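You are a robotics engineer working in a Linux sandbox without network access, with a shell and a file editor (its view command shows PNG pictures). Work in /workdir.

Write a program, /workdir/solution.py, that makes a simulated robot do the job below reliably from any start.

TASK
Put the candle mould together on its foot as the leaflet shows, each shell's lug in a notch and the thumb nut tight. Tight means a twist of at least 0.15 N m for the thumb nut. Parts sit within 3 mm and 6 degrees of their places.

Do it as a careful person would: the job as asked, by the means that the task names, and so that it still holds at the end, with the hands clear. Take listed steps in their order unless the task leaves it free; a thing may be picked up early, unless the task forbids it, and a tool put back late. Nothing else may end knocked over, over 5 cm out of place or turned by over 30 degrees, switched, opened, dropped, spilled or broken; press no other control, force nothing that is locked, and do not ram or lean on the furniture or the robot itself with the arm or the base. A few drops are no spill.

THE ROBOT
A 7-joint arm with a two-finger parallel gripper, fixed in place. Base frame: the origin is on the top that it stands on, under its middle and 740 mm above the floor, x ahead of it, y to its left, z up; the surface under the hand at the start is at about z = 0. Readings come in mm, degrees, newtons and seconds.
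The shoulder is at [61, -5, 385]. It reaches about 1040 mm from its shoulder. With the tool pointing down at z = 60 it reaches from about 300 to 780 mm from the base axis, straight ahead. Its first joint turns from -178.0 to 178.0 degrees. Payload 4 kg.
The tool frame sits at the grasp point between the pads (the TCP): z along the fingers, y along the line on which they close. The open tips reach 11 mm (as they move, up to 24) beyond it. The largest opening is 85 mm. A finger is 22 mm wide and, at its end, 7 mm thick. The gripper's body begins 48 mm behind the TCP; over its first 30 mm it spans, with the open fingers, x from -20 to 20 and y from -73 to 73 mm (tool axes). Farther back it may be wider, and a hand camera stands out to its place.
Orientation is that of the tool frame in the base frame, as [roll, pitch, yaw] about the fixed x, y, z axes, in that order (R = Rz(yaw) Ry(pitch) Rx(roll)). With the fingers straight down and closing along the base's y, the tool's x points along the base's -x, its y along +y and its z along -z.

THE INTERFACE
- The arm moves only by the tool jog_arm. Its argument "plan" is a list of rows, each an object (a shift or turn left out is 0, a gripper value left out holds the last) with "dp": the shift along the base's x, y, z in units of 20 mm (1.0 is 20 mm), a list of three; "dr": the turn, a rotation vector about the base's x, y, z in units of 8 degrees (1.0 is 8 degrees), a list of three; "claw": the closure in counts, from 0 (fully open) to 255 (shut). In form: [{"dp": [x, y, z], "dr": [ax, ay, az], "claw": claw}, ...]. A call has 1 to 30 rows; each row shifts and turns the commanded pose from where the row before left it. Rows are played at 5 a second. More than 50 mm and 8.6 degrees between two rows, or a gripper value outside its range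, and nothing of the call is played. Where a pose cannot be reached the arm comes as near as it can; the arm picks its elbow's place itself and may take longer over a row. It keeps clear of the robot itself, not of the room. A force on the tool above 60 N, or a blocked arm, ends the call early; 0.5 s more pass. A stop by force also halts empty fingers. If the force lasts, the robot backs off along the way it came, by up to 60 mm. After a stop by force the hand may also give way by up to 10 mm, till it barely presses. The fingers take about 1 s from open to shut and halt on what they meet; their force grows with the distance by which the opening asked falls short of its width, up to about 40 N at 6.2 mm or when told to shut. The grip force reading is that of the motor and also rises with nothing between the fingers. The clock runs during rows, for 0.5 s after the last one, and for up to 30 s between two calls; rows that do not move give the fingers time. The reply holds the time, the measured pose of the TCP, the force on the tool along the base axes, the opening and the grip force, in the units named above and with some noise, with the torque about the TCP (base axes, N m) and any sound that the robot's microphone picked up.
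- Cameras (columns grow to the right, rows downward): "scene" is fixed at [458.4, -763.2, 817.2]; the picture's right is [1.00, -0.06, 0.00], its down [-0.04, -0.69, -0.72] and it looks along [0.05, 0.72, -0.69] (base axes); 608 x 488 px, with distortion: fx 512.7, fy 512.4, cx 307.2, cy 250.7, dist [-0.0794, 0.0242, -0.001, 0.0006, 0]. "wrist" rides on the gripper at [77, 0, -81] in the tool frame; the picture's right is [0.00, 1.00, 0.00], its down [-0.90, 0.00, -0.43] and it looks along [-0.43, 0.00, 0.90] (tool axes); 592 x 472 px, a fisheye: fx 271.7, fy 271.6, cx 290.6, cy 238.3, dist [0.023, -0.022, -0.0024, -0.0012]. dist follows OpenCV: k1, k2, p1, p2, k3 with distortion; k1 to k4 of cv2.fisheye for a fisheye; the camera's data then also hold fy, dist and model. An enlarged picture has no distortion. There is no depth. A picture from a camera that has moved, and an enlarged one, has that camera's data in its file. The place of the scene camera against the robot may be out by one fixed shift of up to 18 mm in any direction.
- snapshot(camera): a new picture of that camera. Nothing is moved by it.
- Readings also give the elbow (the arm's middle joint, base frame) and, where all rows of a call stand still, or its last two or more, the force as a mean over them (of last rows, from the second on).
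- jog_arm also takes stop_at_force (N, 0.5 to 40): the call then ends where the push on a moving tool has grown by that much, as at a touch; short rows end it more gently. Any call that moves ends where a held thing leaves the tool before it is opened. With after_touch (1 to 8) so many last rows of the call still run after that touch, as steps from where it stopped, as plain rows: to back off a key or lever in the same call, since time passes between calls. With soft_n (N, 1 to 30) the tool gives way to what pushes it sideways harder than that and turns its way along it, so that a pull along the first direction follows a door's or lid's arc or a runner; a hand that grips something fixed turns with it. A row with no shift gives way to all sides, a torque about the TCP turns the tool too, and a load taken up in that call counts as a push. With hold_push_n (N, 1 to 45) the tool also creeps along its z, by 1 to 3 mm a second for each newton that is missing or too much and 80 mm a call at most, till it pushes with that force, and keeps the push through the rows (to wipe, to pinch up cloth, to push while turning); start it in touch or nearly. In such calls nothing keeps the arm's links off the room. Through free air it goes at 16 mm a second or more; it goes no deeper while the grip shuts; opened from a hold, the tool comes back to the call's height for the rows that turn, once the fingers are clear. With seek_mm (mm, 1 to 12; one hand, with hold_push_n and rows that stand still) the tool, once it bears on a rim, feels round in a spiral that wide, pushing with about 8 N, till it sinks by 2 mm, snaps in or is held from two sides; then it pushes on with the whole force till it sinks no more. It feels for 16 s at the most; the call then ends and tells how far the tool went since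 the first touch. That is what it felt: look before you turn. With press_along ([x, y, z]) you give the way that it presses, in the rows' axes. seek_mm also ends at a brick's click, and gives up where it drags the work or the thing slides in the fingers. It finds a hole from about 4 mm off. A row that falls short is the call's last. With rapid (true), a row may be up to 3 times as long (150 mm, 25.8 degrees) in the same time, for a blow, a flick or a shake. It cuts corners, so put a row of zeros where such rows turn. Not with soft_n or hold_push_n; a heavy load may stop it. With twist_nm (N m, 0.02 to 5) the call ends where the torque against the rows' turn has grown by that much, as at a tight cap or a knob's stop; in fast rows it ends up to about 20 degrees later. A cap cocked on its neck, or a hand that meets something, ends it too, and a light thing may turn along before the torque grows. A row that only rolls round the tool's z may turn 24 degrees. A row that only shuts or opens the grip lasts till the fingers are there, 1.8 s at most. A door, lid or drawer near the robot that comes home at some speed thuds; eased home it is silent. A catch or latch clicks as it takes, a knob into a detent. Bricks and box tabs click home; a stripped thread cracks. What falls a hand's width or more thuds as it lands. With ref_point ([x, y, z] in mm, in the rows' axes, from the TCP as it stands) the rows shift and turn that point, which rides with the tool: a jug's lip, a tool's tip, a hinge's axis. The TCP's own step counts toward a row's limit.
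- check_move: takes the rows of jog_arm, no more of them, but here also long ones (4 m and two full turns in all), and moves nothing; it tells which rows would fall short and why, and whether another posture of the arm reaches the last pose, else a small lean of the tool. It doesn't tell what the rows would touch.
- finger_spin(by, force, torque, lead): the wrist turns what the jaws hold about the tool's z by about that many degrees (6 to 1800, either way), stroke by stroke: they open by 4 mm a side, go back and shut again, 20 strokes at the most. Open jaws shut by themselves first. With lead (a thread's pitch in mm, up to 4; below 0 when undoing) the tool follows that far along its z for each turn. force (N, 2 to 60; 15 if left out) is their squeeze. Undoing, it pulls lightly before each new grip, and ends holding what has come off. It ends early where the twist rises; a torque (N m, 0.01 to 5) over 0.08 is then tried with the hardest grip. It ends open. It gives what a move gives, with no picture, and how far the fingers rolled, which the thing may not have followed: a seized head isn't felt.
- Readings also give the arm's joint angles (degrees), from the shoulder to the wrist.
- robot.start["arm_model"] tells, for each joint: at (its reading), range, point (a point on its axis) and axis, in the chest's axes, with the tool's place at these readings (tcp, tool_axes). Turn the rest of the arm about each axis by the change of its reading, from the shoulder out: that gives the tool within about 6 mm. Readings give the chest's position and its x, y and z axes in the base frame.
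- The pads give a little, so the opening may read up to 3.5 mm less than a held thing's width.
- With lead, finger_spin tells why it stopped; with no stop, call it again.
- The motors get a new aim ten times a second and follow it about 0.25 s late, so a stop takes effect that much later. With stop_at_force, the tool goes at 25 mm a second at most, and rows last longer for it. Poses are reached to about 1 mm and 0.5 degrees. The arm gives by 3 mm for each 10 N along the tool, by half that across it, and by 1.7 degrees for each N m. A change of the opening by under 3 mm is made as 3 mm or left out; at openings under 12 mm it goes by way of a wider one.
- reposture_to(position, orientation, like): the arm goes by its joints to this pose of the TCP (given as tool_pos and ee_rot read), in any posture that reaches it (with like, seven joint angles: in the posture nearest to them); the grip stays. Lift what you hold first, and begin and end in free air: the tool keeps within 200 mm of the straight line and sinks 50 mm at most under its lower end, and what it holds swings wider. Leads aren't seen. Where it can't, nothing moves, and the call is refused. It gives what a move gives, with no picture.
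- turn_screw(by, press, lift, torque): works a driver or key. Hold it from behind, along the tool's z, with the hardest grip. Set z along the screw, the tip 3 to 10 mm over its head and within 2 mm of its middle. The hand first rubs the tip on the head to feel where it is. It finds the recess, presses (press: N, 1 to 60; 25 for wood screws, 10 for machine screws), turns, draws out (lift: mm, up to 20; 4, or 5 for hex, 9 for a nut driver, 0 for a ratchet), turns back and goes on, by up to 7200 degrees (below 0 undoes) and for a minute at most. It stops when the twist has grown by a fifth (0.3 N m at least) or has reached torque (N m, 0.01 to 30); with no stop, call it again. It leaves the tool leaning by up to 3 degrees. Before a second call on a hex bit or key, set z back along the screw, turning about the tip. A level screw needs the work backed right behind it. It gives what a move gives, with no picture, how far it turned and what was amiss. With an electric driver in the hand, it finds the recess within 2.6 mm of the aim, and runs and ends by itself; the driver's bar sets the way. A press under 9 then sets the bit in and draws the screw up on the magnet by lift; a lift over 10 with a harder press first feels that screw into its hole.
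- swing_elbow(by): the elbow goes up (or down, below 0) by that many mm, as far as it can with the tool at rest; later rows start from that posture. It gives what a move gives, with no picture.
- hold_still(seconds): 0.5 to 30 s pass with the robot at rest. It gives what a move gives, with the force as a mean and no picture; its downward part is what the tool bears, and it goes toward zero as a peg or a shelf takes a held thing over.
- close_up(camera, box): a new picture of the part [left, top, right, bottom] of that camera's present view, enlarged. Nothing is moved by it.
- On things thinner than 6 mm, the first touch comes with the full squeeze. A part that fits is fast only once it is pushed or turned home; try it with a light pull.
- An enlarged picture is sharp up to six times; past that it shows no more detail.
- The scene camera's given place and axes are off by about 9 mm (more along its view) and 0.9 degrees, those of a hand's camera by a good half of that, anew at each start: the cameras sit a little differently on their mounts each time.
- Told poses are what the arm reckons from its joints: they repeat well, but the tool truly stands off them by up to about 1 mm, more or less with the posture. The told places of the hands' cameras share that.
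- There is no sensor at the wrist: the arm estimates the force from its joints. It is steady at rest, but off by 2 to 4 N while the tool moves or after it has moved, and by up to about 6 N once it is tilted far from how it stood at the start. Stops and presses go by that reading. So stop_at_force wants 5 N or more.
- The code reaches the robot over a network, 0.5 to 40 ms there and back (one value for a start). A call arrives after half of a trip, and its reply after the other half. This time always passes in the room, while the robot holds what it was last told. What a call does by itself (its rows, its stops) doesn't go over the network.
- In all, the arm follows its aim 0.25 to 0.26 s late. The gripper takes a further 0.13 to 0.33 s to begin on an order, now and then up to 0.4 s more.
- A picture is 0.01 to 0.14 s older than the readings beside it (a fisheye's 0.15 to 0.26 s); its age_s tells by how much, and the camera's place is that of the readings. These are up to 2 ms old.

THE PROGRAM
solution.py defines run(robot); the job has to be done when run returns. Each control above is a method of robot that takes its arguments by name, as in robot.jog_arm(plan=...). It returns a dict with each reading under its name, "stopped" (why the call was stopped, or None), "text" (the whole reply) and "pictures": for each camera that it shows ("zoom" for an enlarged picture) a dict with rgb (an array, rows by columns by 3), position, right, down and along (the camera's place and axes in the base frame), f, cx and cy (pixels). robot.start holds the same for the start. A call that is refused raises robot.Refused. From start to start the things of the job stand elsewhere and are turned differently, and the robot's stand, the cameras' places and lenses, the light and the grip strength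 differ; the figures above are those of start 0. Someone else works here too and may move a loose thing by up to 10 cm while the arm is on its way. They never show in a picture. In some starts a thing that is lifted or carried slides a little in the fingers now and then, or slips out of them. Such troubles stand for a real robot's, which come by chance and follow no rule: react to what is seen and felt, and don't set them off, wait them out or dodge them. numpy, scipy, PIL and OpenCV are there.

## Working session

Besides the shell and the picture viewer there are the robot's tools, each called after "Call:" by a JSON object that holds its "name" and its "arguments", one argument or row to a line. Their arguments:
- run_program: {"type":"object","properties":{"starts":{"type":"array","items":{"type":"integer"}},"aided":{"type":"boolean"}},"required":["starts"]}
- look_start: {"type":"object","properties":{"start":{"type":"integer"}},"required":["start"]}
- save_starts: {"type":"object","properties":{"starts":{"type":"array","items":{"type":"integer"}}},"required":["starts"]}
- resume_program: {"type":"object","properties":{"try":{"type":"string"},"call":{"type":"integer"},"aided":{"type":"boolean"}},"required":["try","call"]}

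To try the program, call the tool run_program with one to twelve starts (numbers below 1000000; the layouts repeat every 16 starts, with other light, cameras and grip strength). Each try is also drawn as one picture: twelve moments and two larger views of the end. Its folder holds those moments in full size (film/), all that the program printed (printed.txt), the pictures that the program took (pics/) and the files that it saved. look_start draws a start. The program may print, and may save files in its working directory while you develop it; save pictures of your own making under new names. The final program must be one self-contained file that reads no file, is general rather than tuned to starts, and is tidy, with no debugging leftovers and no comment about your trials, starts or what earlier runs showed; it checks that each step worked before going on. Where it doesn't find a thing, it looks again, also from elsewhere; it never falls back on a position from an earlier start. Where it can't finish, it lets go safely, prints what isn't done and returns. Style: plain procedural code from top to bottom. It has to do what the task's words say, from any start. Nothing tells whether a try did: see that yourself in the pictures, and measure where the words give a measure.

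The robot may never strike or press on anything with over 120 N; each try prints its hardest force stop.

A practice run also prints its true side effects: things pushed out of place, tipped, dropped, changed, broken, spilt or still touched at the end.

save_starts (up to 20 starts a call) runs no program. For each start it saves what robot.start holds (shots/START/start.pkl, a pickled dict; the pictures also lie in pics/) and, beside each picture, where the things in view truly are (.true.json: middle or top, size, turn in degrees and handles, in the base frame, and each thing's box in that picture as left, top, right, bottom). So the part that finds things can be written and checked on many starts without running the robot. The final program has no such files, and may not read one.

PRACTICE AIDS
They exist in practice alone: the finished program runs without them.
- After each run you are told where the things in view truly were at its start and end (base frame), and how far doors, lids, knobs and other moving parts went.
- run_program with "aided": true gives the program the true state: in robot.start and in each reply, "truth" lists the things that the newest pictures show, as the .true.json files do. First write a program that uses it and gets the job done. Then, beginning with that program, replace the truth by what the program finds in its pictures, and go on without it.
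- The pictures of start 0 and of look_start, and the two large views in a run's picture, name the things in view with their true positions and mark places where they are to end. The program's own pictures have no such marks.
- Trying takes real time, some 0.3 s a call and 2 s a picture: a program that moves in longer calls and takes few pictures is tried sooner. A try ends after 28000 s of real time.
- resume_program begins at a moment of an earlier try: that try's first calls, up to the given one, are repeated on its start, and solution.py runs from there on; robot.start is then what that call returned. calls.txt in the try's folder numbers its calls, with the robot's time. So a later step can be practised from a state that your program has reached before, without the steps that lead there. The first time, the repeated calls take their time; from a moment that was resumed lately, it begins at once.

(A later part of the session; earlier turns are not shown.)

```bash
cd /workdir && cat src/h_plan.py src/i_see.py
```

```text
# ---------------------------------------------------------------- planning grasps

def bodies(name, pose):
    """A thing as simple obstacles."""
    margin = 0.3 if name in STATE["fitted"] else 3.0
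    if name == "foot":
        return [block(pose, (-58, -58, 0), (58, 58, 13.6), 2, name), post(pose, 31, 0, SOCKET_TOP, 0.5, name),
                post(pose, 2.5, 0, ROD_TIP, 3, name)]
    if name == "wick bar":
        return [block(pose, (-36, -9, 0), (36, 9, 9), margin, name)]
    if name in PARTS:
        return [post(pose, *step, margin, name, SHAPES[name]["half"]) for step in PARTS[name]["hull"]]
    if name == "leaflet":
        return [block(pose @ shift(y=-96) @ rot_x(-28), (-210, -2, 0), (210, 4, 302), 12, name),
                block(pose, (-210, -96, 0), (210, 96, 4), 4, name)]
    if "peg" in name:
        return [post(pose, 19, 0, 8, 1.5, name)]
    return [block(pose, (-105, -100, 0), (105, 100, 5), -0.5, "table")] + [block(pose, *rim, 1, name) for rim in TRAY_RIMS]


def obstacles(*left_out):
    """All that is in the way; while a part is missing, that is all the room just over the table."""
    left_out += STATE["held"][:1] if STATE["held"] else ()
    found = own_stand() + [table_top(STATE["level"] - 0.5)] + STATE["clutter"]
    for name, pose in STATE["places"].items():
        if name not in left_out:
            found += bodies(name, pose)
    if set(PARTS) - set(STATE["places"]) - STATE["absent"]:
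        found.append(block(np.eye(4), (-3000, -3000, -200), (3000, 3000, 0), 118, "unknown"))
    return found


def floor_at(spot):
    """Height of the table, the tray or the foot's plate under a spot."""
    tops = [(name == "foot" and (np.abs(local) < 57).all()) * 13.6 + (name.startswith("tray") and (np.abs(local) < (103, 98)).all()) * 5
            for name, pose in STATE["places"].items() for local in [carry(inverse(pose), spot)[:2]]]
    return STATE["level"] + max(tops)


def rest_poses(name, spot, rest, step=15):
    """The poses, all round, in which a part lies at that angle with its middle over a spot."""
    shape = SHAPES[name]
    pose = rot_x(rest) if name == "wick bar" else rot_y(rest)
    middle = carry(pose, shape["middle"])
    pose = shift(-middle[0], -middle[1], -carry(pose, shape["edges"][:, :3])[:, 2].min()) @ pose
    span = 180 if name == "wick bar" else 360 if "shell" in name or rest % 180 else 1
    return [shift(spot[0], spot[1], floor_at(spot)) @ rot_z(turn) @ pose for turn in range(0, span, step)]


def twins(name, pose):
    """The poses in which the part looks the same as in this one, as far as they matter for a grasp."""
    step = 360 if "shell" in name else 180 if name == "wick bar" else 15
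    if step == 15 and abs(pose[2, 2]) < 0.5:
        pose, step = pose @ rot_z(heading(pose[2])), 180
    return np.array([pose @ rot_z(angle) for angle in range(0, 360, step)])


def pad_drop(tilt):
    """How far a pad's lowest corner lies under the point at which it grips."""
    return 11 * abs(np.sin(np.radians(tilt))) + 9 * abs(np.cos(np.radians(tilt)))


def grasp_pose(height, tilt, width, turn=0.0, aside=(0, 0)):
    """Tool pose in a part's frame that grips at that height and that far beside its axis, 9 mm from the pads' tips."""
    return shift(*aside, height) @ rot_z(turn) @ rot_y(tilt) @ DOWN @ shift(z=9 - tip_reach(width - 2))


def grasps(name):
    """Ways to hold a part, the plainest first; final marks those with which it may be fitted."""
    part, found = PARTS[name], []

    def add(height, tilt, width=part["width"], turn=0.0, aside=(0, 0), cost=0.0, final=True):
        slant = wrapped(tilt, 180) if abs(tilt) > 90 else tilt
        found.append({"tool": grasp_pose(height, tilt, width, turn, aside), "tilt": tilt, "width": width, "final": final,
                      "open": min(width + 16, 85), "cost": cost + abs(slant) / 30 + 1.5 * (slant < 0)})

    for tilt in (0, 15, 30, 45, 58, 64, 70, -15, -25, -35):
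        height = part["grip"] + pad_drop(tilt)
        add(height, tilt, final=name != "second shell" and (name != "thumb nut" or tilt == 0))
        if "shell" in name:
            add(height, tilt, turn=180, final=name == "first shell")
        if name == "wick bar":
            add(height, tilt, 72, 90, aside=(0, 6 * (tilt == 70)), cost=2)
        if 180 in part["rests"]:
            top = SHAPES[name]["high"]
            add(top[2] - 2.5 - pad_drop(tilt), 180 + tilt, 2 * top[0], final=False)
    if "shell" in name:
        add(99, 90, turn=180, final=name == "first shell")
        for turn, way in ((0, 1), (180, -1)):
            add(99, 0, turn=turn, aside=(13, 0), cost=0.5)
            for tilt in (12, -12):
                add(99, tilt, turn=turn, aside=(14.8, 0), cost=2.5)
            for tilt in (70, 90, 110, 125):
                add(97, way * tilt, turn=turn, aside=(2.5 + pad_drop(tilt - 90), 0), final=False)
                add(97, -way * tilt, turn=turn, aside=(2, 0), final=False)
            for tilt, side in ((25, 1), (25, -1), (-25, 1), (-25, -1)):
                add(101, tilt, 39.2, turn + 45 * side, (8.1, 3.4 * side), cost=2, final=False)
    return sorted(found, key=lambda grasp: grasp["cost"])


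def seat_poses(name):
    """The poses in which a part may end."""
    seat = STATE["places"]["foot"] @ shift(z=PARTS[name]["seat"])
    if name == "first shell":
        return np.array([seat, seat @ rot_z(180)])
    if name == "second shell":
        taken = STATE["places"]["first shell"][:3, 0] @ seat[:3, 0] > 0
        return np.array([seat @ rot_z(180 if taken else 0)])
    return twins(name, seat)


def shifted(poses, offsets):
    poses = poses.copy()
    poses[..., :3, 3] += offsets
    return poses


def lifting_stops(hand, sideways):
    """Shifts that lead from a grasp on the table out into free air, upwards or first sideways."""
    back = -hand[:3, 2] * [1, 1, 0]
    rise = max(135 - hand[2, 3], 55)
    if sideways:
        return np.array([[0, 0, 0], [0, 0, 10], 90 * unit(back) + [0, 0, 22], 110 * unit(back) + [0, 0, rise]])
    return np.array([[0, 0, 0], [0, 0, 10], [0, 0, 28], 60 * back + [0, 0, rise]])


def fitting_stops(name, seat, hand):
    """Shifts from a part's seat: where it is let go, lined up, over the rod, and two from which to look."""
    part = PARTS[name]
    out = 4 * seat[:3, 0] if "shell" in name else np.zeros(3)
    above = ROD_TIP + 8 - part["seat"]
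    stops = [[0, 0, 7.5 if name == "plug" else 0], out + [0, 0, part["entry"] - part["seat"]], out + [0, 0, above]]
    tip = carry(STATE["places"]["foot"], [0, 0, ROD_TIP])
    for side in (45, -45):
        look = tip - carry(hand, [35, side, 120])
        stops.append([look[0], look[1], max(look[2], above + 4)])
    return np.array(stops, float)


def open_ways(hands, parts, stops, hand_groups, part_groups, around):
    """Postures in which the hand and the part can run through the stops.

    Gives for each the index of its pose, its joints at the last stop and its cost.
    """
    ground = [body for body in around if body["name"] == "table"]
    rest = [body for body in around if body["name"] != "table"]
    index = np.flatnonzero(clearance(shifted(hands, stops[:, 0]), hand_groups, ground, 1.0) >= 0)
    gaps = np.full(len(hands), 10.0)
    for leg in range(stops.shape[1] - 1):
        way = stops[:, leg + 1] - stops[:, leg]
        for share in np.linspace(0, 1, 2 + int(np.linalg.norm(way, axis=1).max() / 12))[min(leg, 1):]:
            offsets = (stops[:, leg] + share * way)[index]
            gaps[index] = np.minimum(gaps[index], clearance(shifted(hands[index], offsets), hand_groups, rest, 10.0))
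            if part_groups and leg > 1:
                gaps[index] = np.minimum(gaps[index], 2 + clearance(shifted(parts[index], offsets), part_groups, rest))
            index = index[gaps[index] >= 0]
    if not len(index):
        return index, np.zeros((0, 7)), np.zeros(0)
    which, joints = postures(shifted(hands[index], stops[index, 0]))
    index, cost = index[which], np.zeros(len(which))
    for leg in range(stops.shape[1]):
        if len(index):
            joints = follow(joints, shifted(hands[index], stops[index, leg]), 5)
            good = joint_room(joints) > 2
            good[good] = arm_clearance(joints[good], around) > 0
            index, joints, cost = index[good], joints[good], np.maximum(cost[good], strain(joints[good]))
    return index, joints, cost + (10 - gaps[index]) / 4


def picking_ways(name, poses, grasp):
    """Ways to take the part from, or set it down in, any of these poses."""
    hands = poses @ grasp["tool"]
    styles = [(k, sideways) for k, hand in enumerate(hands) for sideways in (False, True)
              if hand[2, 2] < 0.05 and (not sideways or hand[2, 2] > -0.92)]
    if not styles:
        return []
    index = np.array([k for k, _ in styles])
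    stops = np.array([lifting_stops(hands[k], sideways) for k, sideways in styles])
    groups = hand_points(grasp["open"]) + hand_points(grasp["width"])[0:6:5]
    found = open_ways(hands[index], poses[index], stops, groups, [(SHAPES[name]["edges"][::8, :3], 0.0)], obstacles(name))
    return [{"part": poses[index[k]], "stops": stops[k], "joints": joints, "cost": cost + styles[k][1]}
            for k, joints, cost in zip(*found)]


def fitting_ways(name, grasp):
    """Ways to bring the part to its seat on the foot."""
    seats = seat_poses(name)
    hands = seats @ grasp["tool"]
    stops = np.array([fitting_stops(name, seat, hand) for seat, hand in zip(seats, hands)])
    groups = hand_points(grasp["open"]) + hand_points(grasp["width"])[0:6:5]
    found = open_ways(hands, seats, stops, groups, [], obstacles(name))
    return [{"part": seats[k], "stops": stops[k], "joints": joints, "cost": cost} for k, joints, cost in zip(*found)]


def best_pair(picks, drops):
    """The cheapest pick and drop that go together, and their cost."""
    starts, ends = (np.array([way["joints"] for way in ways]) for ways in (picks, drops))
    cost = (np.array([way["cost"] for way in picks])[:, None] + np.array([way["cost"] for way in drops])
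            + distance(starts, joints_now())[:, None] + distance(starts[:, None], ends[None]))
    first, second = np.unravel_index(cost.argmin(), cost.shape)
    return cost[first, second], picks[first], drops[second]


def free_spots(name):
    """Places on the bare table with much room round them, within easy reach."""
    cells = GROUND[::5, ::5][cv2.erode(STATE["top"].astype(np.uint8), np.ones((45, 45)))[::5, ::5] > 0]
    cells = cells[(np.abs(np.hypot(cells[:, 0], cells[:, 1]) - 500) < 130) & (cells[:, 0] > 0)]
    around = [body for body in obstacles(name) if body["name"] != "table"]
    room = np.min([gap_to(body, cells + [0, 0, height]) for body in around for height in (5, 70)], 0)
    room[[floor_at(cell) > STATE["level"] for cell in cells]] -= 20
    spots = []
    while len(spots) < 4 and room.max(initial=0) > 45:
        spots.append(cells[room.argmax()])
        room[np.linalg.norm(cells - spots[-1], axis=1) < 120] = 0
    return spots


def resting_ways(name, grasp, rest, spots):
    """Ways to lay the part down at that angle on one of the spots; on its side, its top is to face the robot."""
    poses = [twin for spot in spots for pose in rest_poses(name, spot, rest, 30) for twin in twins(name, shift(z=0.7) @ pose)
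             if rest % 180 == 0 or pose[:3, 2] @ unit(spot) < -0.3]
    return picking_ways(name, np.array(poses), grasp) if poses else []


def best_plan(name, rest=None):
    """The best way to take a part and fit it, or to lay it down at that angle; None if there is none."""
    spots = [] if rest is None else free_spots(name)
    best = None
    for grasp in grasps(name):
        if (rest is None and not grasp["final"]) or (best and best["cost"] < grasp["cost"] + 3):
            continue
        picks = picking_ways(name, twins(name, STATE["places"][name]), grasp)
        drops = picks and (fitting_ways(name, grasp) if rest is None else resting_ways(name, grasp, rest, spots))
        if drops:
            cost, pick, drop = best_pair(picks, drops)
            if not best or cost + grasp["cost"] < best["cost"]:
                best = {"cost": cost + grasp["cost"], "grasp": grasp, "pick": pick, "drop": drop, "rest": rest}
    return best


def next_plan(name, due=True):
    """A plan that fits a part which is due or, failing that, one that lays it down where it is easier to take."""
    rests = [rest for rest in PARTS[name]["rests"] if 0 <= rest < lean(STATE["places"][name]) + 20]
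    return next(filter(None, (best_plan(name, rest) for rest in [None] * due + rests)), None)


def plan_for_room(name):
    """The nearest loose part, which may be in this one's way, and a plan that lays it down elsewhere."""
    places = STATE["places"]
    apart = {other: np.linalg.norm(places[other][:3, 3] - places[name][:3, 3])
             for other in PARTS if other != name and other in places and other not in STATE["fitted"]}
    for other in sorted(apart, key=apart.get):
        plan = apart[other] < 220 and next_plan(other, False)
        if plan:
            return other, plan
    return name, None


def order_shells():
    """Names the two shells so that they go in with the least trouble."""
    places, costs = STATE["places"], []
    pair = places["first shell"], places["second shell"]
    for order in (pair, pair[::-1]):
        places["first shell"], places["second shell"] = order
        first = best_plan("first shell")
        places["first shell"] = first["drop"]["part"] if first else seat_poses("first shell")[0]
        STATE["fitted"].append("first shell")
        costs.append(sum(plan["cost"] if plan else 30 for plan in (first, best_plan("second shell"))))
        STATE["fitted"].pop()
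    places["first shell"], places["second shell"] = pair if costs[0] <= costs[1] else pair[::-1]


# ---------------------------------------------------------------- measuring

def blockers_for(name, here):
    """The other parts near a place, which may hide some of the named one there."""
    held = STATE["held"][0] if STATE["held"] else None
    return [(SHAPES[other], pose) for other, pose in STATE["places"].items()
            if other not in (name, held) and other in SHAPES and np.linalg.norm(pose[:3, 3] - here) < 220]


def corners(name, pose):
    low, high = SHAPES[name]["low"], SHAPES[name]["high"]
    return carry(pose, np.stack(np.meshgrid(*zip(low, high)), -1).reshape(-1, 3))


def zoom_on_foot(margin=8.0):
    marks = [[0, 0, ROD_TIP], [45, 0, 13], [-45, 0, 13], [0, 45, 13], [0, -45, 13]]
    return zoom_on(carry(STATE["places"]["foot"], marks), margin)


def move_foot(pose):
    """Notes a new pose for the foot, and so for all that is fitted on it."""
    change = pose @ inverse(STATE["places"]["foot"])
    for name in ["foot"] + STATE["fitted"]:
        STATE["places"][name] = change @ STATE["places"][name]


def foot_in_view(view, reach):
    """The foot's pose as this one view alone tells it, and how well it fits."""
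    camera = camera_of(view)
    way = unit(carry(STATE["places"]["foot"], [0, 0, 40]) - camera[:3, 3])
    across = unit(np.cross(way, camera[:3, 1]))
    starts = best_shifts(SHAPES["foot"], STATE["places"]["foot"], [view], reach,
                         axes=np.c_[across, np.cross(way, across)], count=3)
    return best_of(refine(SHAPES["foot"], start, [view], (15, 15, 15, 0.7, 0.7, 3), 3.0, finest=0.35) for start, _ in starts)


def align_mount(sights):
    """Sets the camera's mount and the foot's pose so that all sights of the foot agree."""
    marks = np.array([[0, 0, ROD_TIP], [0, 0, 90], [40, 0, 22], [-40, 0, 22], [0, 40, 22], [0, -40, 22]])
    foot = STATE["places"]["foot"]

    def unpack(x):
        return MOUNT @ shift(*x[:3]) @ spin(x[3:6]), foot @ shift(*x[6:9]) @ rot_z(x[9])

    def misses(x):
        mount, pose = unpack(x)
        rays = [unit(carry(inverse(view["hand"] @ mount) @ pose, marks)) - unit(carry(seen, marks)) for view, seen in sights]
        return np.r_[np.ravel(rays) / 0.002, x[:3] / 6, x[3:6] / 0.6, (pose[2, 3] - 0.3) / 0.4]

    STATE["mount"], STATE["places"]["foot"] = unpack(least_squares(misses, np.zeros(10), loss="soft_l1").x)


def polish_mount(views):
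    """Refines the camera's mount and the foot's pose together on the views' edges; gives the share met."""
    shape = SHAPES["foot"]
    for width in (1.0, 0.6, 0.4, 0.25):
        foot = STATE["places"]["foot"]
        match = gather(shape, foot, views, 2.5 * width, ())
        jacobian = np.c_[match["by_pose"], match["by_mount"]]
        step = solve_step(match, jacobian, (3, 3, 0.01, 0.01, 0.01, 2, 2, 2, 2, 0.3, 0.3, 0.3), [width] * 6)
        STATE["places"]["foot"] = nudged(foot, step[:6], carry(foot, shape["middle"]))
        STATE["mount"] = STATE["mount"] @ shift(*step[6:9]) @ spin(step[9:])
    return float(agreement(match, jacobian @ step, 0.25)[0].mean())


def calibrate(guess):
    """Looks at the foot from several sides, and so finds it and how the camera sits on the hand."""
    STATE["places"]["foot"], sights = guess, []
    for span, slant, side in ((330, 15, 0), (300, 40, 90), (250, 50, 120), (240, 50, 180), (330, 45, 215),
                              (250, 46, 270), (230, 25, 340)):
        point = carry(STATE["places"]["foot"], [0, 0, 80])
        if not go_to_look(point, [span], [slant], heading(point) + side + np.arange(-40, 41, 10), 20.0):
            continue
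        for view in zoom_on_foot(25):
            pose, score = foot_in_view(view, 30 if len(sights) < 3 else 12)
            trace("calibration view", span, slant, side, score, pose[:3, 3])
            if score > 0.3:
                sights.append((view, inverse(camera_of(view)) @ pose))
                align_mount(sights)
    views = [view for view, _ in sights]
    if len(views) < 3 or polish_mount(views) < 0.3:
        del STATE["places"]["foot"]
        STATE["mount"] = MOUNT
        return False
    foot = STATE["places"]["foot"]
    fits = [refine(SHAPES["foot"], foot @ rot_z(turn), views, (0.3, 0.3, 0.1, 0.01, 0.01, 1), 0.5) for turn in (0, 90)]
    STATE["places"]["foot"] = best_of(fits)[0]
    STATE["level"] = STATE["places"]["foot"][2, 3]
    trace("calibrated", [f[1] for f in fits], STATE["mount"][:3, 3], turn_between(MOUNT, STATE["mount"]), STATE["places"]["foot"][:3, 3], heading(STATE["places"]["foot"][:3, 0]))
    return True
```

```bash
cd /workdir && cat src/j_map.py src/k_find.py
```

```text
# ---------------------------------------------------------------- the table seen from above

STEP = 4.0
GROUND = np.stack(np.meshgrid(np.arange(-320, 1000, STEP), np.arange(-760, 760, STEP), [0.0]), -1)[:, :, 0]

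# Middle and half width of the hue, then the ranges of saturation and of brightness.
COLOURS = {"bluish": (199, 25, 0.12, 0.6, 0.2, 9), "table": (199, 12, 0.15, 0.5, 0.15, 9),
           "white": (0, 180, 0, 0.15, 0.5, 9), "dark": (0, 180, 0, 0.2, 0.08, 0.42), "wood": (37, 10, 0.2, 0.7, 0.3, 9),
           "cloth": (336, 20, 0.2, 0.9, 0.2, 9), "plug": (7, 10, 0.5, 1, 0.25, 9), "blue band": (224, 15, 0.42, 1, 0.1, 9),
           "yellow band": (53, 12, 0.3, 1, 0.3, 9), "collar": (120, 36, 0.25, 1, 0.12, 9),
           "wick bar": (23, 8, 0.35, 1, 0.2, 9), "thumb nut": (47, 15, 0.35, 1, 0.15, 9)}
TABLE_TINT = np.array([0.82, 1.04, 1.14])


def coloured(view, colour):
    """Which pixels have that colour; "odd" asks for sharp edges and for all that is neither table nor tray."""
    if colour == "odd":
        across, down = slopes(view, 1.0)
        busy = cv2.dilate(np.clip(np.sqrt((across ** 2 + down ** 2).sum(2)) - 0.7, 0, 1), np.ones((3, 3)))
        return np.maximum(busy, 1 - coloured(view, "table") - coloured(view, "white"))
    balanced = cv2.GaussianBlur(view["rgb"], (0, 0), 0.7) * np.float32(STATE["balance"] / 255)
    hue, purity, value = cv2.split(cv2.cvtColor(balanced, cv2.COLOR_RGB2HSV))
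    middle, half, *bounds = COLOURS[colour]
    return ((np.abs(wrapped(hue - middle)) <= half) & (purity >= bounds[0]) & (purity <= bounds[1])
            & (value >= bounds[2]) & (value <= bounds[3])).astype(np.float32)


def balance_colours(views):
    """Takes out the camera's colour cast by the table's known tint."""
    pixels = np.vstack([view["rgb"][coloured(view, "bluish") > 0] for view in views]).astype(np.float32)
    if len(pixels):
        STATE["balance"] = TABLE_TINT / np.median(pixels / pixels.mean(1, keepdims=True), 0)


def colour_share(views, colour, points):
    """The share of the points that have that colour, in the view where it is greatest."""
    shares = [0.0]
    for view in views:
        pixels = to_pixels(view, carry(inverse(camera_of(view)), points))
        columns, rows = np.round(pixels[in_frame(view, pixels)]).astype(int).T
        shares.append(coloured(view, colour)[rows, columns].sum() / len(points))
    return float(max(shares))


def cell_of(points):
    return (np.asarray(points)[..., :2] - GROUND[0, 0, :2]) / STEP


def hull_points(body, margin):
    """Corners of a block or a post, grown by a margin."""
    if "radius" in body:
        angle = np.linspace(-np.pi, np.pi, 13) / (2 if body["cut"] else 1)
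        rim = np.c_[np.cos(angle), np.sin(angle)] * (body["radius"] + margin) - [margin * body["cut"], 0]
        local = np.vstack([np.c_[rim, np.full(13, height)] for height in body["span"]])
    else:
        local = body["middle"] + (body["half"] + margin) * (2 * np.indices((2, 2, 2)).reshape(3, -1).T - 1)
    return carry(inverse(body["back"]), local)


def ground_pixels(view):
    """Where the view shows each cell of the table's plane, and how sharply."""
    local = carry(inverse(camera_of(view)), GROUND)
    pixels = to_pixels(view, local).astype(np.float32)
    sharpness = np.clip(camera_of(view)[2, 3] / np.linalg.norm(local, axis=-1), 0, 1) ** 3
    return pixels, (in_frame(view, pixels) * sharpness).astype(np.float32)


def ground_layer(view, colour):
    """The view's pixels of a colour as they lie in the table's plane."""
    return cv2.remap(cv2.GaussianBlur(coloured(view, colour), (0, 0), 1.0), ground_pixels(view)[0], None, cv2.INTER_LINEAR)


def open_ground(view, margin):
    """How well the view sees each cell of the table's plane past the fingers and the known bodies."""
    eye = camera_of(view)[:3, 3]
    weight = ground_pixels(view)[1]
    hulls = [hull_points(block(view["hand"] @ place, -half, half, 0), margin) for place, half in hand_boxes(view["width"])[:12]]
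    hulls += [hull_points(body, margin) for body in obstacles() if body["name"] not in ("table", "unknown", "cloth")]
    for points in hulls:
        scale = eye[2] / np.maximum(eye[2] - points[:, 2:], 5.0)
        cv2.fillConvexPoly(weight, cv2.convexHull(np.round(cell_of(eye + (points - eye) * scale)).astype(np.int32)), 0)
    if "leaflet" in STATE["places"]:
        weight *= STATE["top"]
    if STATE["clutter"]:
        weight *= cv2.dilate(cv2.blur(ground_layer(view, "cloth"), (3, 3)), np.ones((7, 7))) < 0.7
    return weight


def at_height(view, layer, height):
    """A layer of the table's plane as it lies in a plane that much higher."""
    eye = camera_of(view)[:3, 3]
    scale = eye[2] / max(eye[2] - height, 20)
    return cv2.warpAffine(layer, np.c_[scale * np.eye(2), (1 - scale) * cell_of(eye)], layer.shape[::-1],
                          flags=cv2.INTER_LINEAR | cv2.WARP_INVERSE_MAP)


def shares_of(views, margin, colour, heights, unseen=0.0):
    """For each height and cell, the share of the views that show the colour at that height over the cell."""
    total = np.full((len(heights),) + GROUND.shape[:2], 0.1, np.float32)
    seen = total * unseen
    for view in views:
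        weight = open_ground(view, margin)
        layer = weight * ground_layer(view, colour)
        seen += np.array([at_height(view, layer, height) for height in heights])
        total += np.array([at_height(view, weight, height) for height in heights])
    return seen / total


def peaks_of(score, apart, count):
    """Rows and columns of a layer's highest peaks."""
    rows, columns = np.nonzero((score == ndimage.maximum_filter(score, int(2 * apart / STEP) + 1)) & (score > 0))
    return [(rows[k], columns[k]) for k in np.argsort(-score[rows, columns])[:count]]


def map_table(views):
    """Notes how far the table's top reaches."""
    blue = cv2.erode((shares_of(views, 15, "table", [0])[0] > 0.5).astype(np.uint8), np.ones((5, 5)))
    labels, _ = ndimage.label(blue)
    large = np.bincount(labels.ravel())[labels] > 200
    top = np.zeros(blue.shape, np.uint8)
    if (blue & large).any():
        cv2.fillConvexPoly(top, cv2.convexHull(cv2.findNonZero(blue & large)), 1)
    STATE["top"] = cv2.dilate(top, np.ones((5, 5))) > 0


def patch(half_x, half_y, y=0.0, rim=1000.0):
    """Points that fill a rectangle, or only a rim of it."""
    points = np.stack(np.meshgrid(np.arange(-half_x, half_x + 1, 2.0), np.arange(-half_y, half_y + 1, 2.0), [0]), -1).reshape(-1, 3)
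    return points[(np.abs(points[:, :2]) > [half_x - rim, half_y - rim]).any(1)] + [0, y, 0]


# What large things look like from above: colour, height, weight and where, and the turn after which they repeat.
PATTERNS = {
    "leaflet": ([(colour, z, weight, patch(206, 4, 0.53 * z - 96)) for z in (14, 130, 250)
                 for colour, weight in (("white", 0.2), ("table", -0.5))]
                + [("table", 0, 0.3, patch(210, 8, -108)),
                   ("table", 0, 0.3, patch(232, 50, -46)[np.abs(patch(232, 50)[:, 0]) > 214])], 360),
    "foot": ([("dark", 13, 1.0, patch(54, 54, rim=24)), ("dark", 13, -1.0, patch(80, 80, rim=18))], 90),
    "tray": ([("white", 5, 0.7, patch(96, 92, rim=50)), ("table", 0, 0.3, patch(124, 120, rim=14)),
              ("white", 5, -0.5, patch(124, 120, rim=14))], 90),
}


def pattern_spots(kind, views, count):
    """The likeliest poses of a large thing, each with how well the colours agree."""
    marks, period = PATTERNS[kind]
    layers = [shares_of(views, 10, colour, [height], 0.3)[0] for colour, height, _, _ in marks]
    turns = np.arange(0, period, 3.0)
    best, which = np.full(GROUND.shape[:2], -9.0), np.zeros(GROUND.shape[:2])
    for turn in turns:
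        score = 0
        for layer, (_, _, weight, points) in zip(layers, marks):
            cells = np.round(carry(rot_z(turn), points)[:, :2] / STEP).astype(int)
            half = np.abs(cells).max()
            kernel = np.zeros((2 * half + 1, 2 * half + 1), np.float32)
            np.add.at(kernel, (half + cells[:, 1], half + cells[:, 0]), weight / len(cells))
            score = score + cv2.filter2D(layer, -1, kernel)
        best, which = np.maximum(best, score), np.where(score > best, turn, which)
    return [(shift(*GROUND[cell]) @ rot_z(which[cell]), best[cell]) for cell in peaks_of(best * STATE["top"], 80, count)]


def map_cloth(views):
    """Notes the room that cloth on the table takes up, as a field of distances to it."""
    STATE["clutter"] = []
    solid = shares_of(views, 6, "cloth", np.arange(4, 124, 8)).T > 0.65
    solid &= ndimage.binary_opening(solid[..., :3].any(-1) & STATE["top"].T, np.ones((5, 5)))[..., None]
    if solid.sum() > 300:
        solid = np.maximum.accumulate(solid[..., ::-1], -1)[..., ::-1]
        cells = np.argwhere(solid.any(-1))
        (x0, y0), (x1, y1) = cells.min(0), cells.max(0) + 1
        room = np.pad(~solid[x0:x1, y0:y1], ((10, 10), (10, 10), (0, 5)), constant_values=True)
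        cell = np.array([STEP, STEP, 8.0])
        STATE["clutter"] = [{"name": "cloth", "back": inverse(shift(*GROUND[y0, x0] + [-10, -10, 0.5] * cell)), "cell": cell,
                             "field": ndimage.distance_transform_edt(room, cell), "margin": 4.0}]


def part_spots(name, views, count):
    """The likeliest places on the table for a part that none of the known things accounts for."""
    if "shell" in name:
        score = shares_of(views, 5, "odd", (5, 55, 105), 0.2).sum(0)
    else:
        score = shares_of(views, 5, name, [SHAPES[name]["middle"][2] + 4])[0]
        score += shares_of(views, 5, "odd", [12])[0] * (0.5 if name == "thumb nut" else 0.02)
    size = min(SHAPES[name]["reach"], 25)
    score = cv2.GaussianBlur(score * STATE["top"], (0, 0), 0.85 * size / STEP)
    trace(name, "spots", [(GROUND[cell][:2], score[cell]) for cell in peaks_of(score, size, count)])
    return [GROUND[cell] for cell in peaks_of(score, size, count) if score[cell] > 0.03]


# ---------------------------------------------------------------- finding the things

def survey(attempt):
    """Pictures of all the table from high above; each attempt takes them from other places."""
    here = hand_pose()
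    move_to(shift(z=max(min(390 - here[2, 3], 200), 0)) @ here, 200)
    around = own_stand() + [table_top(300)] if "leaflet" not in STATE["places"] else obstacles()
    views = []
    bearings = np.linspace(75, -110, 6) + (0, 18, -18)[attempt % 3]
    for bearing in bearings if heading(here[:3, 3]) > -20 else bearings[::-1]:
        over = rot_z(bearing) @ shift((470, 580, 400)[attempt % 3], 0, 390)
        joints = postures(np.array([over @ rot_z(side) @ DOWN @ shift(x=-77) for side in (90, -90)]))[1]
        joints = joints[arm_clearance(joints, around) > 0]
        if len(joints) and travel(joints[np.argmin(strain(joints) + distance(joints, joints_now()))], around):
            views.append(snapshot())
    return views


def find_large(kind, views, least):
    """Poses of the large things of a kind whose colours agree at least that well, the best first."""
    spots = pattern_spots(kind, views, 3)
    trace(kind, [(pose[:2, 3], heading(pose[:3, 0]), likeness) for pose, likeness in spots])
    return [shift(z=STATE["level"]) @ pose for pose, likeness in spots if likeness > least]


def find_leaflet(views):
    """Notes how far the table reaches and where the leaflet stands on it."""
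    STATE["places"].pop("leaflet", None)
    map_table(views)
    for pose in find_large("leaflet", views, 0.45)[:1]:
        STATE["places"]["leaflet"] = pose


def measure_tray(name, spot):
    """Notes the pose of a tray near a spot, if there is one, and the round pegs on it."""
    views = []
    for _ in range(2):
        views += closer_view(spot[:3, 3], 130, views)
    starts = [fit for turn in (0, 90) for fit in best_shifts(TRAY, spot @ rot_z(turn), views, 12, count=5)]
    fits = [refine(TRAY, start, views, (3, 3, 0.1, 0.01, 0.01, 2), 2.0, finest=0.5) for start, _ in starts]
    rim, disc = patch(103, 98, rim=1.5) + [0, 0, 9], patch(13, 13, rim=4) + [0, 0, 8]
    tray, score = best_of((pose, score + colour_share(views, "wood", carry(pose, rim))) for pose, score in fits)
    trace(name, score, tray[:3, 3], heading(tray[:3, 0]))
    if score > 0.6:
        STATE["places"][name] = tray
        for turn in (0, 90, 180, 270):
            peg = tray @ rot_z(turn) @ shift(50, 50, 5)
            trace("  peg", colour_share(views, "wood", carry(peg, disc)))
            if colour_share(views, "wood", carry(peg, disc)) > 0.6:
                STATE["places"][f"peg {turn} of {name}"] = peg


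def inspect(name, spot):
    """Looks closely at a spot from two sides; gives the pose of the part there, or None if it is not there."""
    shape, views = SHAPES[name], []
    for _ in range(2):
        views += closer_view(np.r_[spot[:2], shape["middle"][2]], shape["reach"] + 30, views)
    blockers = blockers_for(name, spot)
    ring = [spot] + [spot + 26 * rot_z(turn)[:3, 0] for turn in range(0, 360, 60) if "shell" in name]
    rests = PARTS[name]["rests"] + ((20, 40) if "shell" not in name else ())
    best = None, 0.38
    for rest, spots in [(0, [spot])] + [(rest, ring) for rest in rests if rest or len(ring) > 1]:
        starts = [pose for middle in spots for pose in rest_poses(name, middle, rest, 15 if rest in (0, 95.4, -90) else 20)]
        level = best_fit(shape, starts, views, (4, 4, 1.5, 0.1, 0.1, 8), 18, blockers)
        loose, score = refine(shape, level[0], views, (3, 3, 3, 10, 10, 10), 3.0, blockers, finest=0.3)
        trace("inspect", name, spot[:2], rest, len(spots), level[1], level[0][:3, 3], heading(level[0][:3, 0]), "loose", score, lean(loose))
        best = best_of([best, level, (loose, score - 0.08)])
        if best[1] > (0.5 if "shell" in name else 0.62):
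            break
    return best[0]


def find_part(name, views):
    """Notes where a part lies; tells whether it was at any of the places that the views suggest."""
    for spot in part_spots(name, views, 4):
        STATE["tag"] = name + " %.0f %.0f" % tuple(spot[:2])
        pose = inspect(name, spot)
        if pose is not None:
            STATE["places"][name] = pose
            return True
    return False


def views_round(spot):
    """Two wide pictures of the table round a spot."""
    views = []
    for _ in range(2):
        if go_to_look(np.r_[spot[:2], 0], (340, 400), (10, 25), np.arange(0, 360, 30), 12.0, views):
            views.append(snapshot())
    return views


def search(name):
    """Looks for a part, first round where it was last seen and then all over the table."""
    if name in STATE["lost"] and find_part(name, views_round(STATE["lost"][name])):
        return True
    return any(find_part(name, survey(attempt)) for attempt in (1, 2, 0))


def find_missing(needed):
    """Looks for the parts that have been lost from sight; tells whether the needed one is known then."""
    for name in PARTS:
        if name not in STATE["places"] and (name == needed or name not in STATE["absent"]) and not search(name):
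            STATE["absent"].add(name)
    return needed in STATE["places"]


def learn_scene():
    """Finds what is on the table; tells whether the foot is among it."""
    places, views = STATE["places"], []
    for attempt in range(3):
        STATE["tag"] = "survey"
        views += survey(attempt)
        balance_colours(views)
        find_leaflet(views)
        STATE["tag"] = "cal"
        if ("leaflet" in places or attempt == 2) and any(calibrate(foot) for foot in find_large("foot", views, 0.35)):
            break
    else:
        return False
    find_leaflet(views)
    map_cloth(views)
    STATE["tag"] = "tray"
    for number, spot in enumerate(find_large("tray", views, 0.5)):
        measure_tray(f"tray {number}", spot)
    for name in sorted(PARTS, key=lambda name: ("shell" in name) + 2 * (name == "thumb nut")):
        find_part(name, views)
    return True
```

```bash
cd /workdir && cat src/m_work.py dev/hooks.py dev/e7.py dev/e8.py; cat dev/tr.sh
```

```text
# ---------------------------------------------------------------- taking and holding

def forget(name, pose):
    """Notes that a part is no longer where it was thought to be."""
    STATE["places"].pop(name, None)
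    STATE["lost"][name] = carry(pose, SHAPES[name]["middle"])
    STATE["held"] = None


def hand_for(part):
    """The hand's pose that puts the held part in that pose."""
    return part @ inverse(STATE["held"][1])


def held_pose():
    return hand_pose() @ STATE["held"][1]


def still_held():
    """Whether the part is still between the fingers; forgets its place if it is not."""
    if STATE["held"] and STATE["reading"].get("stopped"):
        call("hold_still", seconds=1.0)
    if STATE["held"] and (opening() < 0.68 * STATE["grasp"]["width"] or STATE["reading"]["grasp_force"] < 5):
        print(f"The {STATE['held'][0]} is not in the fingers.")
        trace("LOST", opening(), STATE["reading"]["grasp_force"], held_pose()[:3, 3])
        forget(STATE["held"][0], held_pose())
    return STATE["held"] is not None


def look_in_hand():
    """Measures anew how the held part sits in the fingers; tells whether it could be made out."""
    if not still_held():
        return False
    name, place = STATE["held"]
    shape = SHAPES[name]
    squash = np.diag([1, min((opening() + 0.6) / PARTS[name]["width"], 1) if name == "plug" else 1, 1, 1])
    views = zoom_on(corners(name, held_pose()), 8)
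    for view in views:
        view["blockers"].pop()
    hand = hand_pose()
    axes, slack = hand[:3, :3], (3, 0.7, 3, 0.7, 4, 2)
    pose, score = refine(shape, hand @ place @ squash, views, slack, 2.0, axes=axes, finest=0.2)
    if score < 0.55:
        swung = [hand @ shift(z=12) @ rot_y(angle) @ shift(z=-12) @ place @ squash for angle in range(-40, 41, 10)]
        starts = [fit for start in swung for fit in best_shifts(shape, start, views, 14, axes=axes[:, ::2], count=2)]
        starts.sort(key=lambda fit: -fit[1])
        fits = [refine(shape, start, views, slack, 2.0, axes=axes, finest=0.2) for start, _ in starts[:5]]
        trace("  wide", score, [f[1] for f in fits])
        pose, score = best_of([(pose, score)] + [(other, share - 0.05) for other, share in fits])
    change = inverse(hand) @ pose @ inverse(squash)
    trace("in hand", name, score, carry(change, shape["middle"]) - carry(place, shape["middle"]), turn_between(place, change), "w", opening(), STATE["reading"]["grasp_force"])
    if score > 0.3:
        STATE["held"] = name, change
    return score > 0.3


def check_place(name, views):
    """Refits a part near its noted pose; tells whether the newest view shows it there."""
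    shape, pose = SHAPES[name], STATE["places"][name]
    blockers = blockers_for(name, pose[:3, 3])
    sway = 0.1 if lean(pose) < 2 else 2.0
    fits = [refine(shape, pose, views, (2, 2, 1, sway, sway, 3), 1.5, blockers)]
    if fits[0][1] < 0.5:
        fits.append(best_fit(shape, [pose], views, (2, 2, 1, sway, sway, 3), 8, blockers, 0.25))
    pose = best_of(fits)[0]
    score = refine(shape, pose, views[-1:], (0.3, 0.3, 0.3, 0.1, 0.1, 0.3), 0.5, blockers)[1]
    trace("part", name, [f[1] for f in fits], score, pose[:3, 3] - STATE["places"][name][:3, 3], pose[:3, 3], heading(pose[:3, 0]))
    if score > 0.3:
        STATE["places"][name] = pose
    return score > 0.3


def withdraw(hand, stops):
    """Takes the hand out along the stops of a way, from as high as it stands."""
    for stop in stops:
        if hand[2, 3] + stop[2] > hand_pose()[2, 3] + 2:
            move_to(shift(*stop) @ hand, 80) or move_to(shift(*stop) @ hand, 80)


def take(name, plan):
    """Grips a part and lifts it; tells whether it is in the fingers."""
    grasp, way = plan["grasp"], plan["pick"]
    STATE["places"][name], STATE["grasp"] = way["part"], grasp
    set_opening(grasp["open"])
    if not travel(way["joints"], obstacles()):
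        return False
    views, there = [], True
    for stop in way["stops"][:1:-1]:
        there = there and move_to(shift(*stop) @ STATE["places"][name] @ grasp["tool"], 70)
        views += zoom_on(corners(name, STATE["places"][name]), 10) if there else []
        there = there and check_place(name, views)
    hand = STATE["places"][name] @ grasp["tool"]
    there = there and move_to(shift(*way["stops"][2]) @ hand, 25) and feel_to(hand, 20) < 3
    if there:
        place = inverse(hand_pose()) @ STATE["places"][name]
        set_opening(0)
        trace("gripped", opening(), STATE["reading"]["grasp_force"], STATE["reading"]["wrist_force"])
        there = (0.72 * grasp["width"] if name == "plug" else grasp["width"] - 5) < opening() < grasp["width"] + 2.5
        if there:
            STATE["held"] = name, place
        else:
            set_opening(grasp["open"])
    withdraw(hand, way["stops"][2:])
    if not there:
        print(f"The {name} was not where it had been seen.")
        forget(name, STATE["places"][name])
    return there and still_held()


def feel_to(target, speed, force=9.0):
    """A guarded move that gives up at a lasting touch; gives how far short of the target it ends."""
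    for _ in range(4):
        start = hand_pose()[:3, 3]
        if move_to(target, speed, stop_at_force=force) or np.linalg.norm(hand_pose()[:3, 3] - start) < 2.0:
            break
        if STATE["held"] and not still_held():
            break
    trace("  feel", hand_pose()[:3, 3] - target[:3, 3], STATE["reading"]["wrist_force"], STATE["reading"].get("stopped"))
    return float(np.linalg.norm(hand_pose()[:3, 3] - target[:3, 3]))


def as_held():
    """The grasp as the part now sits in the fingers."""
    return dict(STATE["grasp"], tool=inverse(STATE["held"][1]))


def nearest_ways(ways):
    return sorted(ways, key=lambda way: way["cost"] + distance(way["joints"], joints_now()))[:3]


def lay_down(name, planned=()):
    """Lays the held part on a free spot of the table, upright if the grasp allows it."""
    spots = free_spots(name)
    choices = (resting_ways(name, as_held(), rest, spots) for rest in PARTS[name]["rests"])
    for way in list(planned) or nearest_ways(next(filter(None, choices), [])):
        if still_held() and travel(way["joints"], obstacles()) and still_held():
            look_in_hand()
            if still_held():
                hand = hand_for(way["part"])
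                move_to(shift(*way["stops"][2]) @ hand, 70)
                feel_to(hand, 15, 6.0)
                set_opening(STATE["grasp"]["open"])
                withdraw(hand, way["stops"][2:])
                forget(name, way["part"])


# ---------------------------------------------------------------- fitting

def measure_foot(views):
    """Refits the foot, with all that is on it; tells whether the views show it."""
    shape, foot = SHAPES["foot"], STATE["places"]["foot"]
    blockers = blockers_for("foot", foot[:3, 3])
    fits = [refine(shape, foot, views, (3, 3, 1, 0.15, 0.15, 1), 1.5, blockers)]
    if fits[0][1] < 0.4:
        fits.append(best_fit(shape, [foot @ rot_z(turn) for turn in (0, -5, 5)], views, (3, 3, 1, 0.15, 0.15, 3), 12, blockers, 0.25))
    pose, score = best_of(fits)
    trace("foot", [f[1] for f in fits], pose[:3, 3] - foot[:3, 3], heading(pose[:3, 0]), "tip", carry(pose, [0, 0, ROD_TIP]))
    if score > 0.25:
        move_foot(pose)
    return score > 0.25


def line_up(name, way):
    """Holds the part over its seat after looking at the foot and into the hand; gives the seat, or None."""
    on_foot = inverse(STATE["places"]["foot"]) @ way["part"]
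    if not (travel(way["joints"], obstacles()) and still_held()):
        return None
    views = zoom_on_foot()
    move_to(shift(*way["stops"][-2] - way["stops"][-1]) @ hand_pose(), 100)
    if not (still_held() and measure_foot(views + zoom_on_foot())):
        return None
    seat = STATE["places"]["foot"] @ on_foot
    move_to(hand_for(shift(*way["stops"][2]) @ seat), 80)
    return seat if look_in_hand() else None


def path_down(name):
    """Legs from over the rod to where a part is let go: shift along its x, height over its seat, and speed."""
    entry = PARTS[name]["entry"] - PARTS[name]["seat"]
    if "shell" in name:
        return [(4, entry, 25), (1.5, entry - 3, 20), (0.3, 17, 20), (0.1, 0, 10)]
    end = {"plug": 7.5, "thumb nut": 6.0}.get(name, 0.0)
    middle = [(0, entry - 15, 10), (0, end + 16, 25)] if entry - end > 35 else []
    return [(0, entry, 25), (0, entry - 3, 20)] + middle + [(0, end, 4 if name == "thumb nut" else 10)]


def lower(name, seat, error):
    """Lowers the held part to its seat, off by a small error; tells whether it got there."""
    legs = path_down(name)
    for k, (out, height, speed) in enumerate(legs):
        target = hand_for(seat @ shift(out + error[0], error[1], height))
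        short = feel_to(target, speed, 6.0 if name == "thumb nut" else 12.0 if name == "plug" and k > 2 else 9.0)
        if not still_held() or short > (2.5 if k + 1 == len(legs) else 4.0):
            return False
        if k == 0 and height + PARTS[name]["seat"] < ROD_TIP and not look_in_hand():
            return False
        if k == 1:
            settle_at(target, 20)
    return True


def press_plug(seat, tilt):
    """Pushes the plug home with the finger tips on either side of the rod."""
    set_opening(16)
    feel_to(seat @ grasp_pose(14.5 + pad_drop(tilt), tilt, 18), 8, 20.0)
    move_to(seat @ grasp_pose(36 + pad_drop(tilt), tilt, 18), 40)
    set_opening(40)


def seat_error(name, seat):
    """Looks at a fitted part from the side; gives its pose against its seat, or None if it is not near there."""
    shape, views = SHAPES[name], []
    point = carry(seat, shape["middle"])
    sides = heading(seat[:3, 0]) + np.arange(-60, 61, 20) if "shell" in name else np.arange(0, 360, 20)
    blockers = [(SHAPES["foot"], STATE["places"]["foot"])] + [(SHAPES[other], STATE["places"][other]) for other in STATE["fitted"] if other != name]
    for _ in range(2):
        if go_to_look(point, (210, 260), (30, 40) if name == "plug" else (50, 62), sides, 15.0, views):
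            views += zoom_on(corners(name, seat), 14)
        fits = [refine(shape, shift(z=rise) @ seat, views, (1, 1, 3, 2, 2, 3), 2.0, blockers, finest=0.3) for rise in (0, 3, 6, 10)]
        pose, score = best_of(fits)
        error = inverse(seat) @ pose
        trace("CHECK", name, [f[1] for f in fits], error[:3, 3], "lean", lean(error), "yaw", heading(error[:3, 0]))
        if score > 0.4:
            return error
    return None


def fit(name, plan):
    """Brings the held part to its seat and lets it go; gives the seat, or None if it did not go in."""
    errors = [(0, 0), (0, 0), (0.7, 0), (-0.7, 0), (0, 0.7), (0, -0.7)]
    for error in errors:
        if not look_in_hand():
            return None
        slide = inverse(plan["grasp"]["tool"]) @ as_held()["tool"]
        ways = nearest_ways(fitting_ways(name, as_held()))
        if not ways and np.linalg.norm(slide[:3, 3]) < 3 and lean(slide) < 5:
            ways = [plan["drop"]]
        if not ways:
            return None
        way = ways[0]
        seat = line_up(name, way)
        if seat is None:
            if still_held():
                continue
            return None
        hand = hand_for(seat)
        done = lower(name, seat, error)
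        if done:
            set_opening(STATE["grasp"]["open"])
            STATE["held"] = None
            if name == "plug":
                move_to(shift(z=22) @ hand_pose(), 40)
                press_plug(seat, plan["grasp"]["tilt"])
        withdraw(hand, way["stops"][1:3] * ([0, 0, 1] if done else 1))
        if done:
            return seat
    return None


def assemble(name):
    """Takes a part to its seat, by way of the table where one grasp does not do; tells whether it sits there."""
    for _ in range(10):
        if not find_missing(name):
            return False
        if name == "first shell" and "second shell" in STATE["places"]:
            order_shells()
        STATE["tag"] = name
        moved, plan = name, next_plan(name)
        if plan is None:
            moved, plan = plan_for_room(name)
        if plan is None:
            forget(name, STATE["places"][name])
            continue
        trace("plan", moved, plan["rest"], plan["cost"], plan["grasp"]["tilt"], plan["grasp"]["width"], plan["pick"]["joints"], plan["drop"]["joints"])
        if not take(moved, plan):
            continue
        seat = fit(name, plan) if plan["rest"] is None else None
        if STATE["held"]:
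            lay_down(moved, [] if plan["rest"] is None else [plan["drop"]])
            if STATE["held"]:
                return False
        if seat is not None:
            STATE["places"][name] = seat
            STATE["fitted"].append(name)
            STATE["tag"] = "check " + name
            if seat_error(name, seat @ shift(z=6.5 * (name == "thumb nut"))) is not None or True:
                return True
    return False


# ---------------------------------------------------------------- tightening the nut

def over_nut(height):
    """Brings the open fingers round the nut, with the wrist free to turn; tells whether that worked."""
    grasp = grasps("thumb nut")[0]
    seats = twins("thumb nut", STATE["places"]["thumb nut"] @ shift(z=height))
    set_opening(grasp["open"])
    ways = picking_ways("thumb nut", seats, grasp)
    ways.sort(key=lambda way: way["cost"] + abs(way["joints"][6]) / 60 + distance(way["joints"], joints_now()) / 2)
    for way in ways[:3]:
        if travel(way["joints"], obstacles()):
            hand = way["part"] @ grasp["tool"]
            move_to(shift(z=25) @ hand, 60)
            pose, score = refine(SHAPES["thumb nut"], way["part"], zoom_on(corners("thumb nut", way["part"]), 10), (1, 1, 0.5, 0.1, 0.1, 0.1), 1.0, blockers_for("thumb nut", hand[:3, 3]))
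            trace("nut from above", score, pose[:3, 3] - way["part"][:3, 3], joints_now())
            return feel_to(hand, 15) < 1.5
    return False


def tighten():
    """Screws the nut down until the twist rises; tells whether it is tight."""
    if not over_nut(6.5):
        return False
    for _ in range(8):
        reply = call("finger_spin", by=1800, force=15, torque=0.3, lead=0.8)
        trace(reply["text"].replace("\n", " | "))
        if reply["stopped"] and "twist" in reply["stopped"]:
            return True
    return False

import pickle as _pk, time as _tm
import sys as _sys, resource as _rs
_TR=_sys.stdout if 'OFFLINE' in globals() else open('trace.txt','w')
_LOG=[]; _T0=_tm.process_time()
def _r(x):
    if isinstance(x,(np.ndarray,float,np.floating)): return np.round(x,2).tolist()
    if isinstance(x,(list,tuple)): return [_r(y) for y in x]
    return x
def trace(*a):
    print('[%.0f c%d cpu%.0f]'%(STATE['reading']['time'],STATE.get('calls',0),_tm.process_time()-_T0),*[_r(x) for x in a],file=_TR,flush=True)
_call=call
def call(name,**k):
    r=_call(name,**k); STATE['calls']=STATE.get('calls',0)+1
    if r.get('stopped'): trace('STOPPED',name,r['stopped'])
    if 'sound' in r or 'heard' in r.get('text',''): trace('TEXT',[l for l in r['text'].split('\n') if 'sound' in l or 'heard' in l])
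    return r
def keep_view(view):
    _log({'pic':{k:v for k,v in view.items() if k not in('blockers','slopes','layers')},'tag':STATE.get('tag',''),'pos':STATE['reading']['tool_pos'],'rot':STATE['reading']['ee_rot'],'q':STATE['reading']['joint angles'],'mount':STATE['mount'].copy(),'t':STATE['reading']['time'],'places':dict(STATE['places']),'held':STATE['held'],'calls':STATE.get('calls',0)})
def _log(e):
    with open('views.pkl','ab') as f: _pk.dump(e,f)
def save_log(): pass
def save_state(tag):
    _pk.dump({k:v for k,v in STATE.items() if k not in('robot','hand points','lens','reading','slopes')},open('state_%s.pkl'%tag,'wb')); trace('saved',tag)
def begin(robot):
    STATE.clear(); STATE.update(robot=robot,reading=robot.start,held=None,bias=np.zeros(6),mount=MOUNT.copy(),places={},fitted=[],clutter=[],level=0.0,top=None,balance=np.ones(3),slopes=[],lost={},absent=set(),grasp=None)
    if 'arm_model' in robot.start: STATE['lens']=robot.start['pictures']['wrist']; read_arm(robot.start)
def truth_pose(t): return shift(t['centre'][0],t['centre'][1],t['foot_top_z'][0])@rot_z(t['yaw'])
_NAMES={'mould foot':'foot','seal plug':'plug','wide blue band':'blue band','narrow yellow band':'yellow band','pouring collar':'collar','wick bar':'wick bar','thumb nut':'thumb nut','candle mould leaflet':'leaflet'}
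def truth_world(truth):
    P=STATE['places']
    for t in truth:
        n=t['name']
        if 'size' not in t: STATE['clutter'].append(post(shift(*t['centre'][:2]),110,0,110,0,'shirt')); continue
        if n=='mould shell': P['second shell' if 'first shell' in P else 'first shell']=truth_pose(t)@shift(-15)
        elif 'tray' in n: P['tray 2' if 'tray 1' in P else 'tray 1']=truth_pose(t)
        elif n in _NAMES: P[_NAMES[n]]=truth_pose(t)
        else: print('unknown',t)

def run(robot):
    begin(robot)
    if not learn_scene(): print('no foot'); return
    save_state('found')
    for name in PARTS:
        if not assemble(name): print('FAILED',name); save_state('failed'); return
        save_state(name.replace(' ','_'))
    if STATE['robot'].start['tool_pos'][0]>-1000 and DO_SPIN:
        print('tight',tighten())
    print('done',STATE['reading']['time'])
DO_SPIN=False

def tr_truth(r,word):
    for t in r.get('truth',[]) or []:
        if word in t['name']: trace('   truth',t['name'],t['centre'],t['yaw'])
def plug_test(variant):
    name='plug'; plan=next_plan(name)
    if not plan or plan['rest'] is not None or not take(name,plan): return
    look_in_hand(); way=nearest_ways(fitting_ways(name,as_held()))[0]; seat=line_up(name,way)
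    if seat is None: return
    for h,v in ((154,25),(151,20),(139,10),(24,25)):
        t=hand_for(seat@shift(z=h)); feel_to(t,v)
        if h==151: settle_at(t,20)
    call('hold_still',seconds=0.6); f0=np.array(STATE['reading']['wrist_force'])
    def step():
        call('jog_arm',plan=[{'dp':[0,0,-0.075]}]+[{'dp':[0,0,0]}]*2); return np.array(STATE['reading']['wrist_force'])-f0
    for k in range(30 if variant else 4):
        f=step(); h=(inverse(seat)@held_pose())[:3,3]; trace('held push',h,f,opening())
        if f[2]>35 or h[2]<7.5: break
    set_opening(STATE['grasp']['open']); STATE['held']=None
    move_to(shift(z=45-(inverse(seat)@hand_pose()@inverse(plan['grasp']['tool']))[2,3])@hand_pose(),40)
    STATE['tag']='released'; V=zoom_on(corners(name,seat),20); tr_truth(STATE['reading'],'plug')
    trace('free plug',[(refine(SHAPES[name],shift(z=r)@seat,V,(1,1,3,2,2,3),2.0,[(SHAPES['foot'],STATE['places']['foot'])])) [1] for r in (0,4,8,12,16)])
    tilt=plan['grasp']['tilt']; set_opening(16); move_to(seat@grasp_pose(46+pad_drop(tilt),tilt,18),20)
    call('hold_still',seconds=0.6); f0=np.array(STATE['reading']['wrist_force'])
    for k in range(30):
        f=step(); h=(inverse(seat)@hand_pose()@inverse(grasp_pose(26.65+pad_drop(tilt),tilt,18)))[:3,3]; trace('tip push',h,f)
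        if f[2]>35: break
    move_to(seat@grasp_pose(60+pad_drop(tilt),tilt,18),40); set_opening(50); move_to(seat@grasp_pose(190,tilt,18),80)
    STATE['places'][name]=seat; STATE['fitted'].append(name); seat_error(name,seat)
def shell_test(name,aside):
    if name not in STATE['places'] and not search(name): return False
    pose=STATE['places'][name]
    if lean(pose)>10: trace('lying',name,pose[:3,3],lean(pose)); return False
    ways=[]
    for turn in (0,180):
        g={'tool':grasp_pose(99,0,45.9,turn,(aside,0)),'tilt':0,'width':45.9,'open':62,'cost':0,'final':True}
        ways+=[(w['cost'],g,w) for w in picking_ways(name,pose[None],g)]
    if not ways: trace('no way'); return False
    _,g,w=min(ways,key=lambda x:x[0]); trace('TEST',name,aside)
    if not take(name,{'grasp':g,'pick':w}): return True
    hand=STATE['places'][name]@g['tool']
    for d in ((0,0,140),(0,50,140),(0,0,140),(0,0,30)):
        move_to(shift(*d)@hand,100)
        if not look_in_hand(): return True
    feel_to(hand_for(shift(z=0.5)@STATE['places'][name]),15,6.0); set_opening(62); STATE['held']=None; withdraw(hand,w['stops'][2:])
    return True
def run(robot):
    begin(robot)
    if not learn_scene() or not find_missing('plug'): print('no foot'); return
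    save_state('found')
    for aside in (0,0,13,13):
        for name in ('second shell','first shell'): shell_test(name,aside)
    find_missing('plug')
    plug_test(int(abs(robot.start['tool_pos'][0])*10)%2)
#!/bin/bash
# tr.sh RUN START [from-regex] [to-regex]
awk -v a="${3:-saved found}" -v b="${4:-NEVER}" '$0~a{f=1} f{print} f&&$0~b{exit}' /workdir/runs/$1_start$2/trace.txt | sed 's/STOPPED jog_arm stopped in row \([0-9]*\): the force on the tool changed.*/STOPF \1/; s/stopped in row \([0-9]*\): the force on the tool changed.*/SF/; s/; the commanded pose.*//; s/ cpu[0-9]*\]/]/; s/, / /g; s/ None$//' | cut -c1-${W:-170}
```

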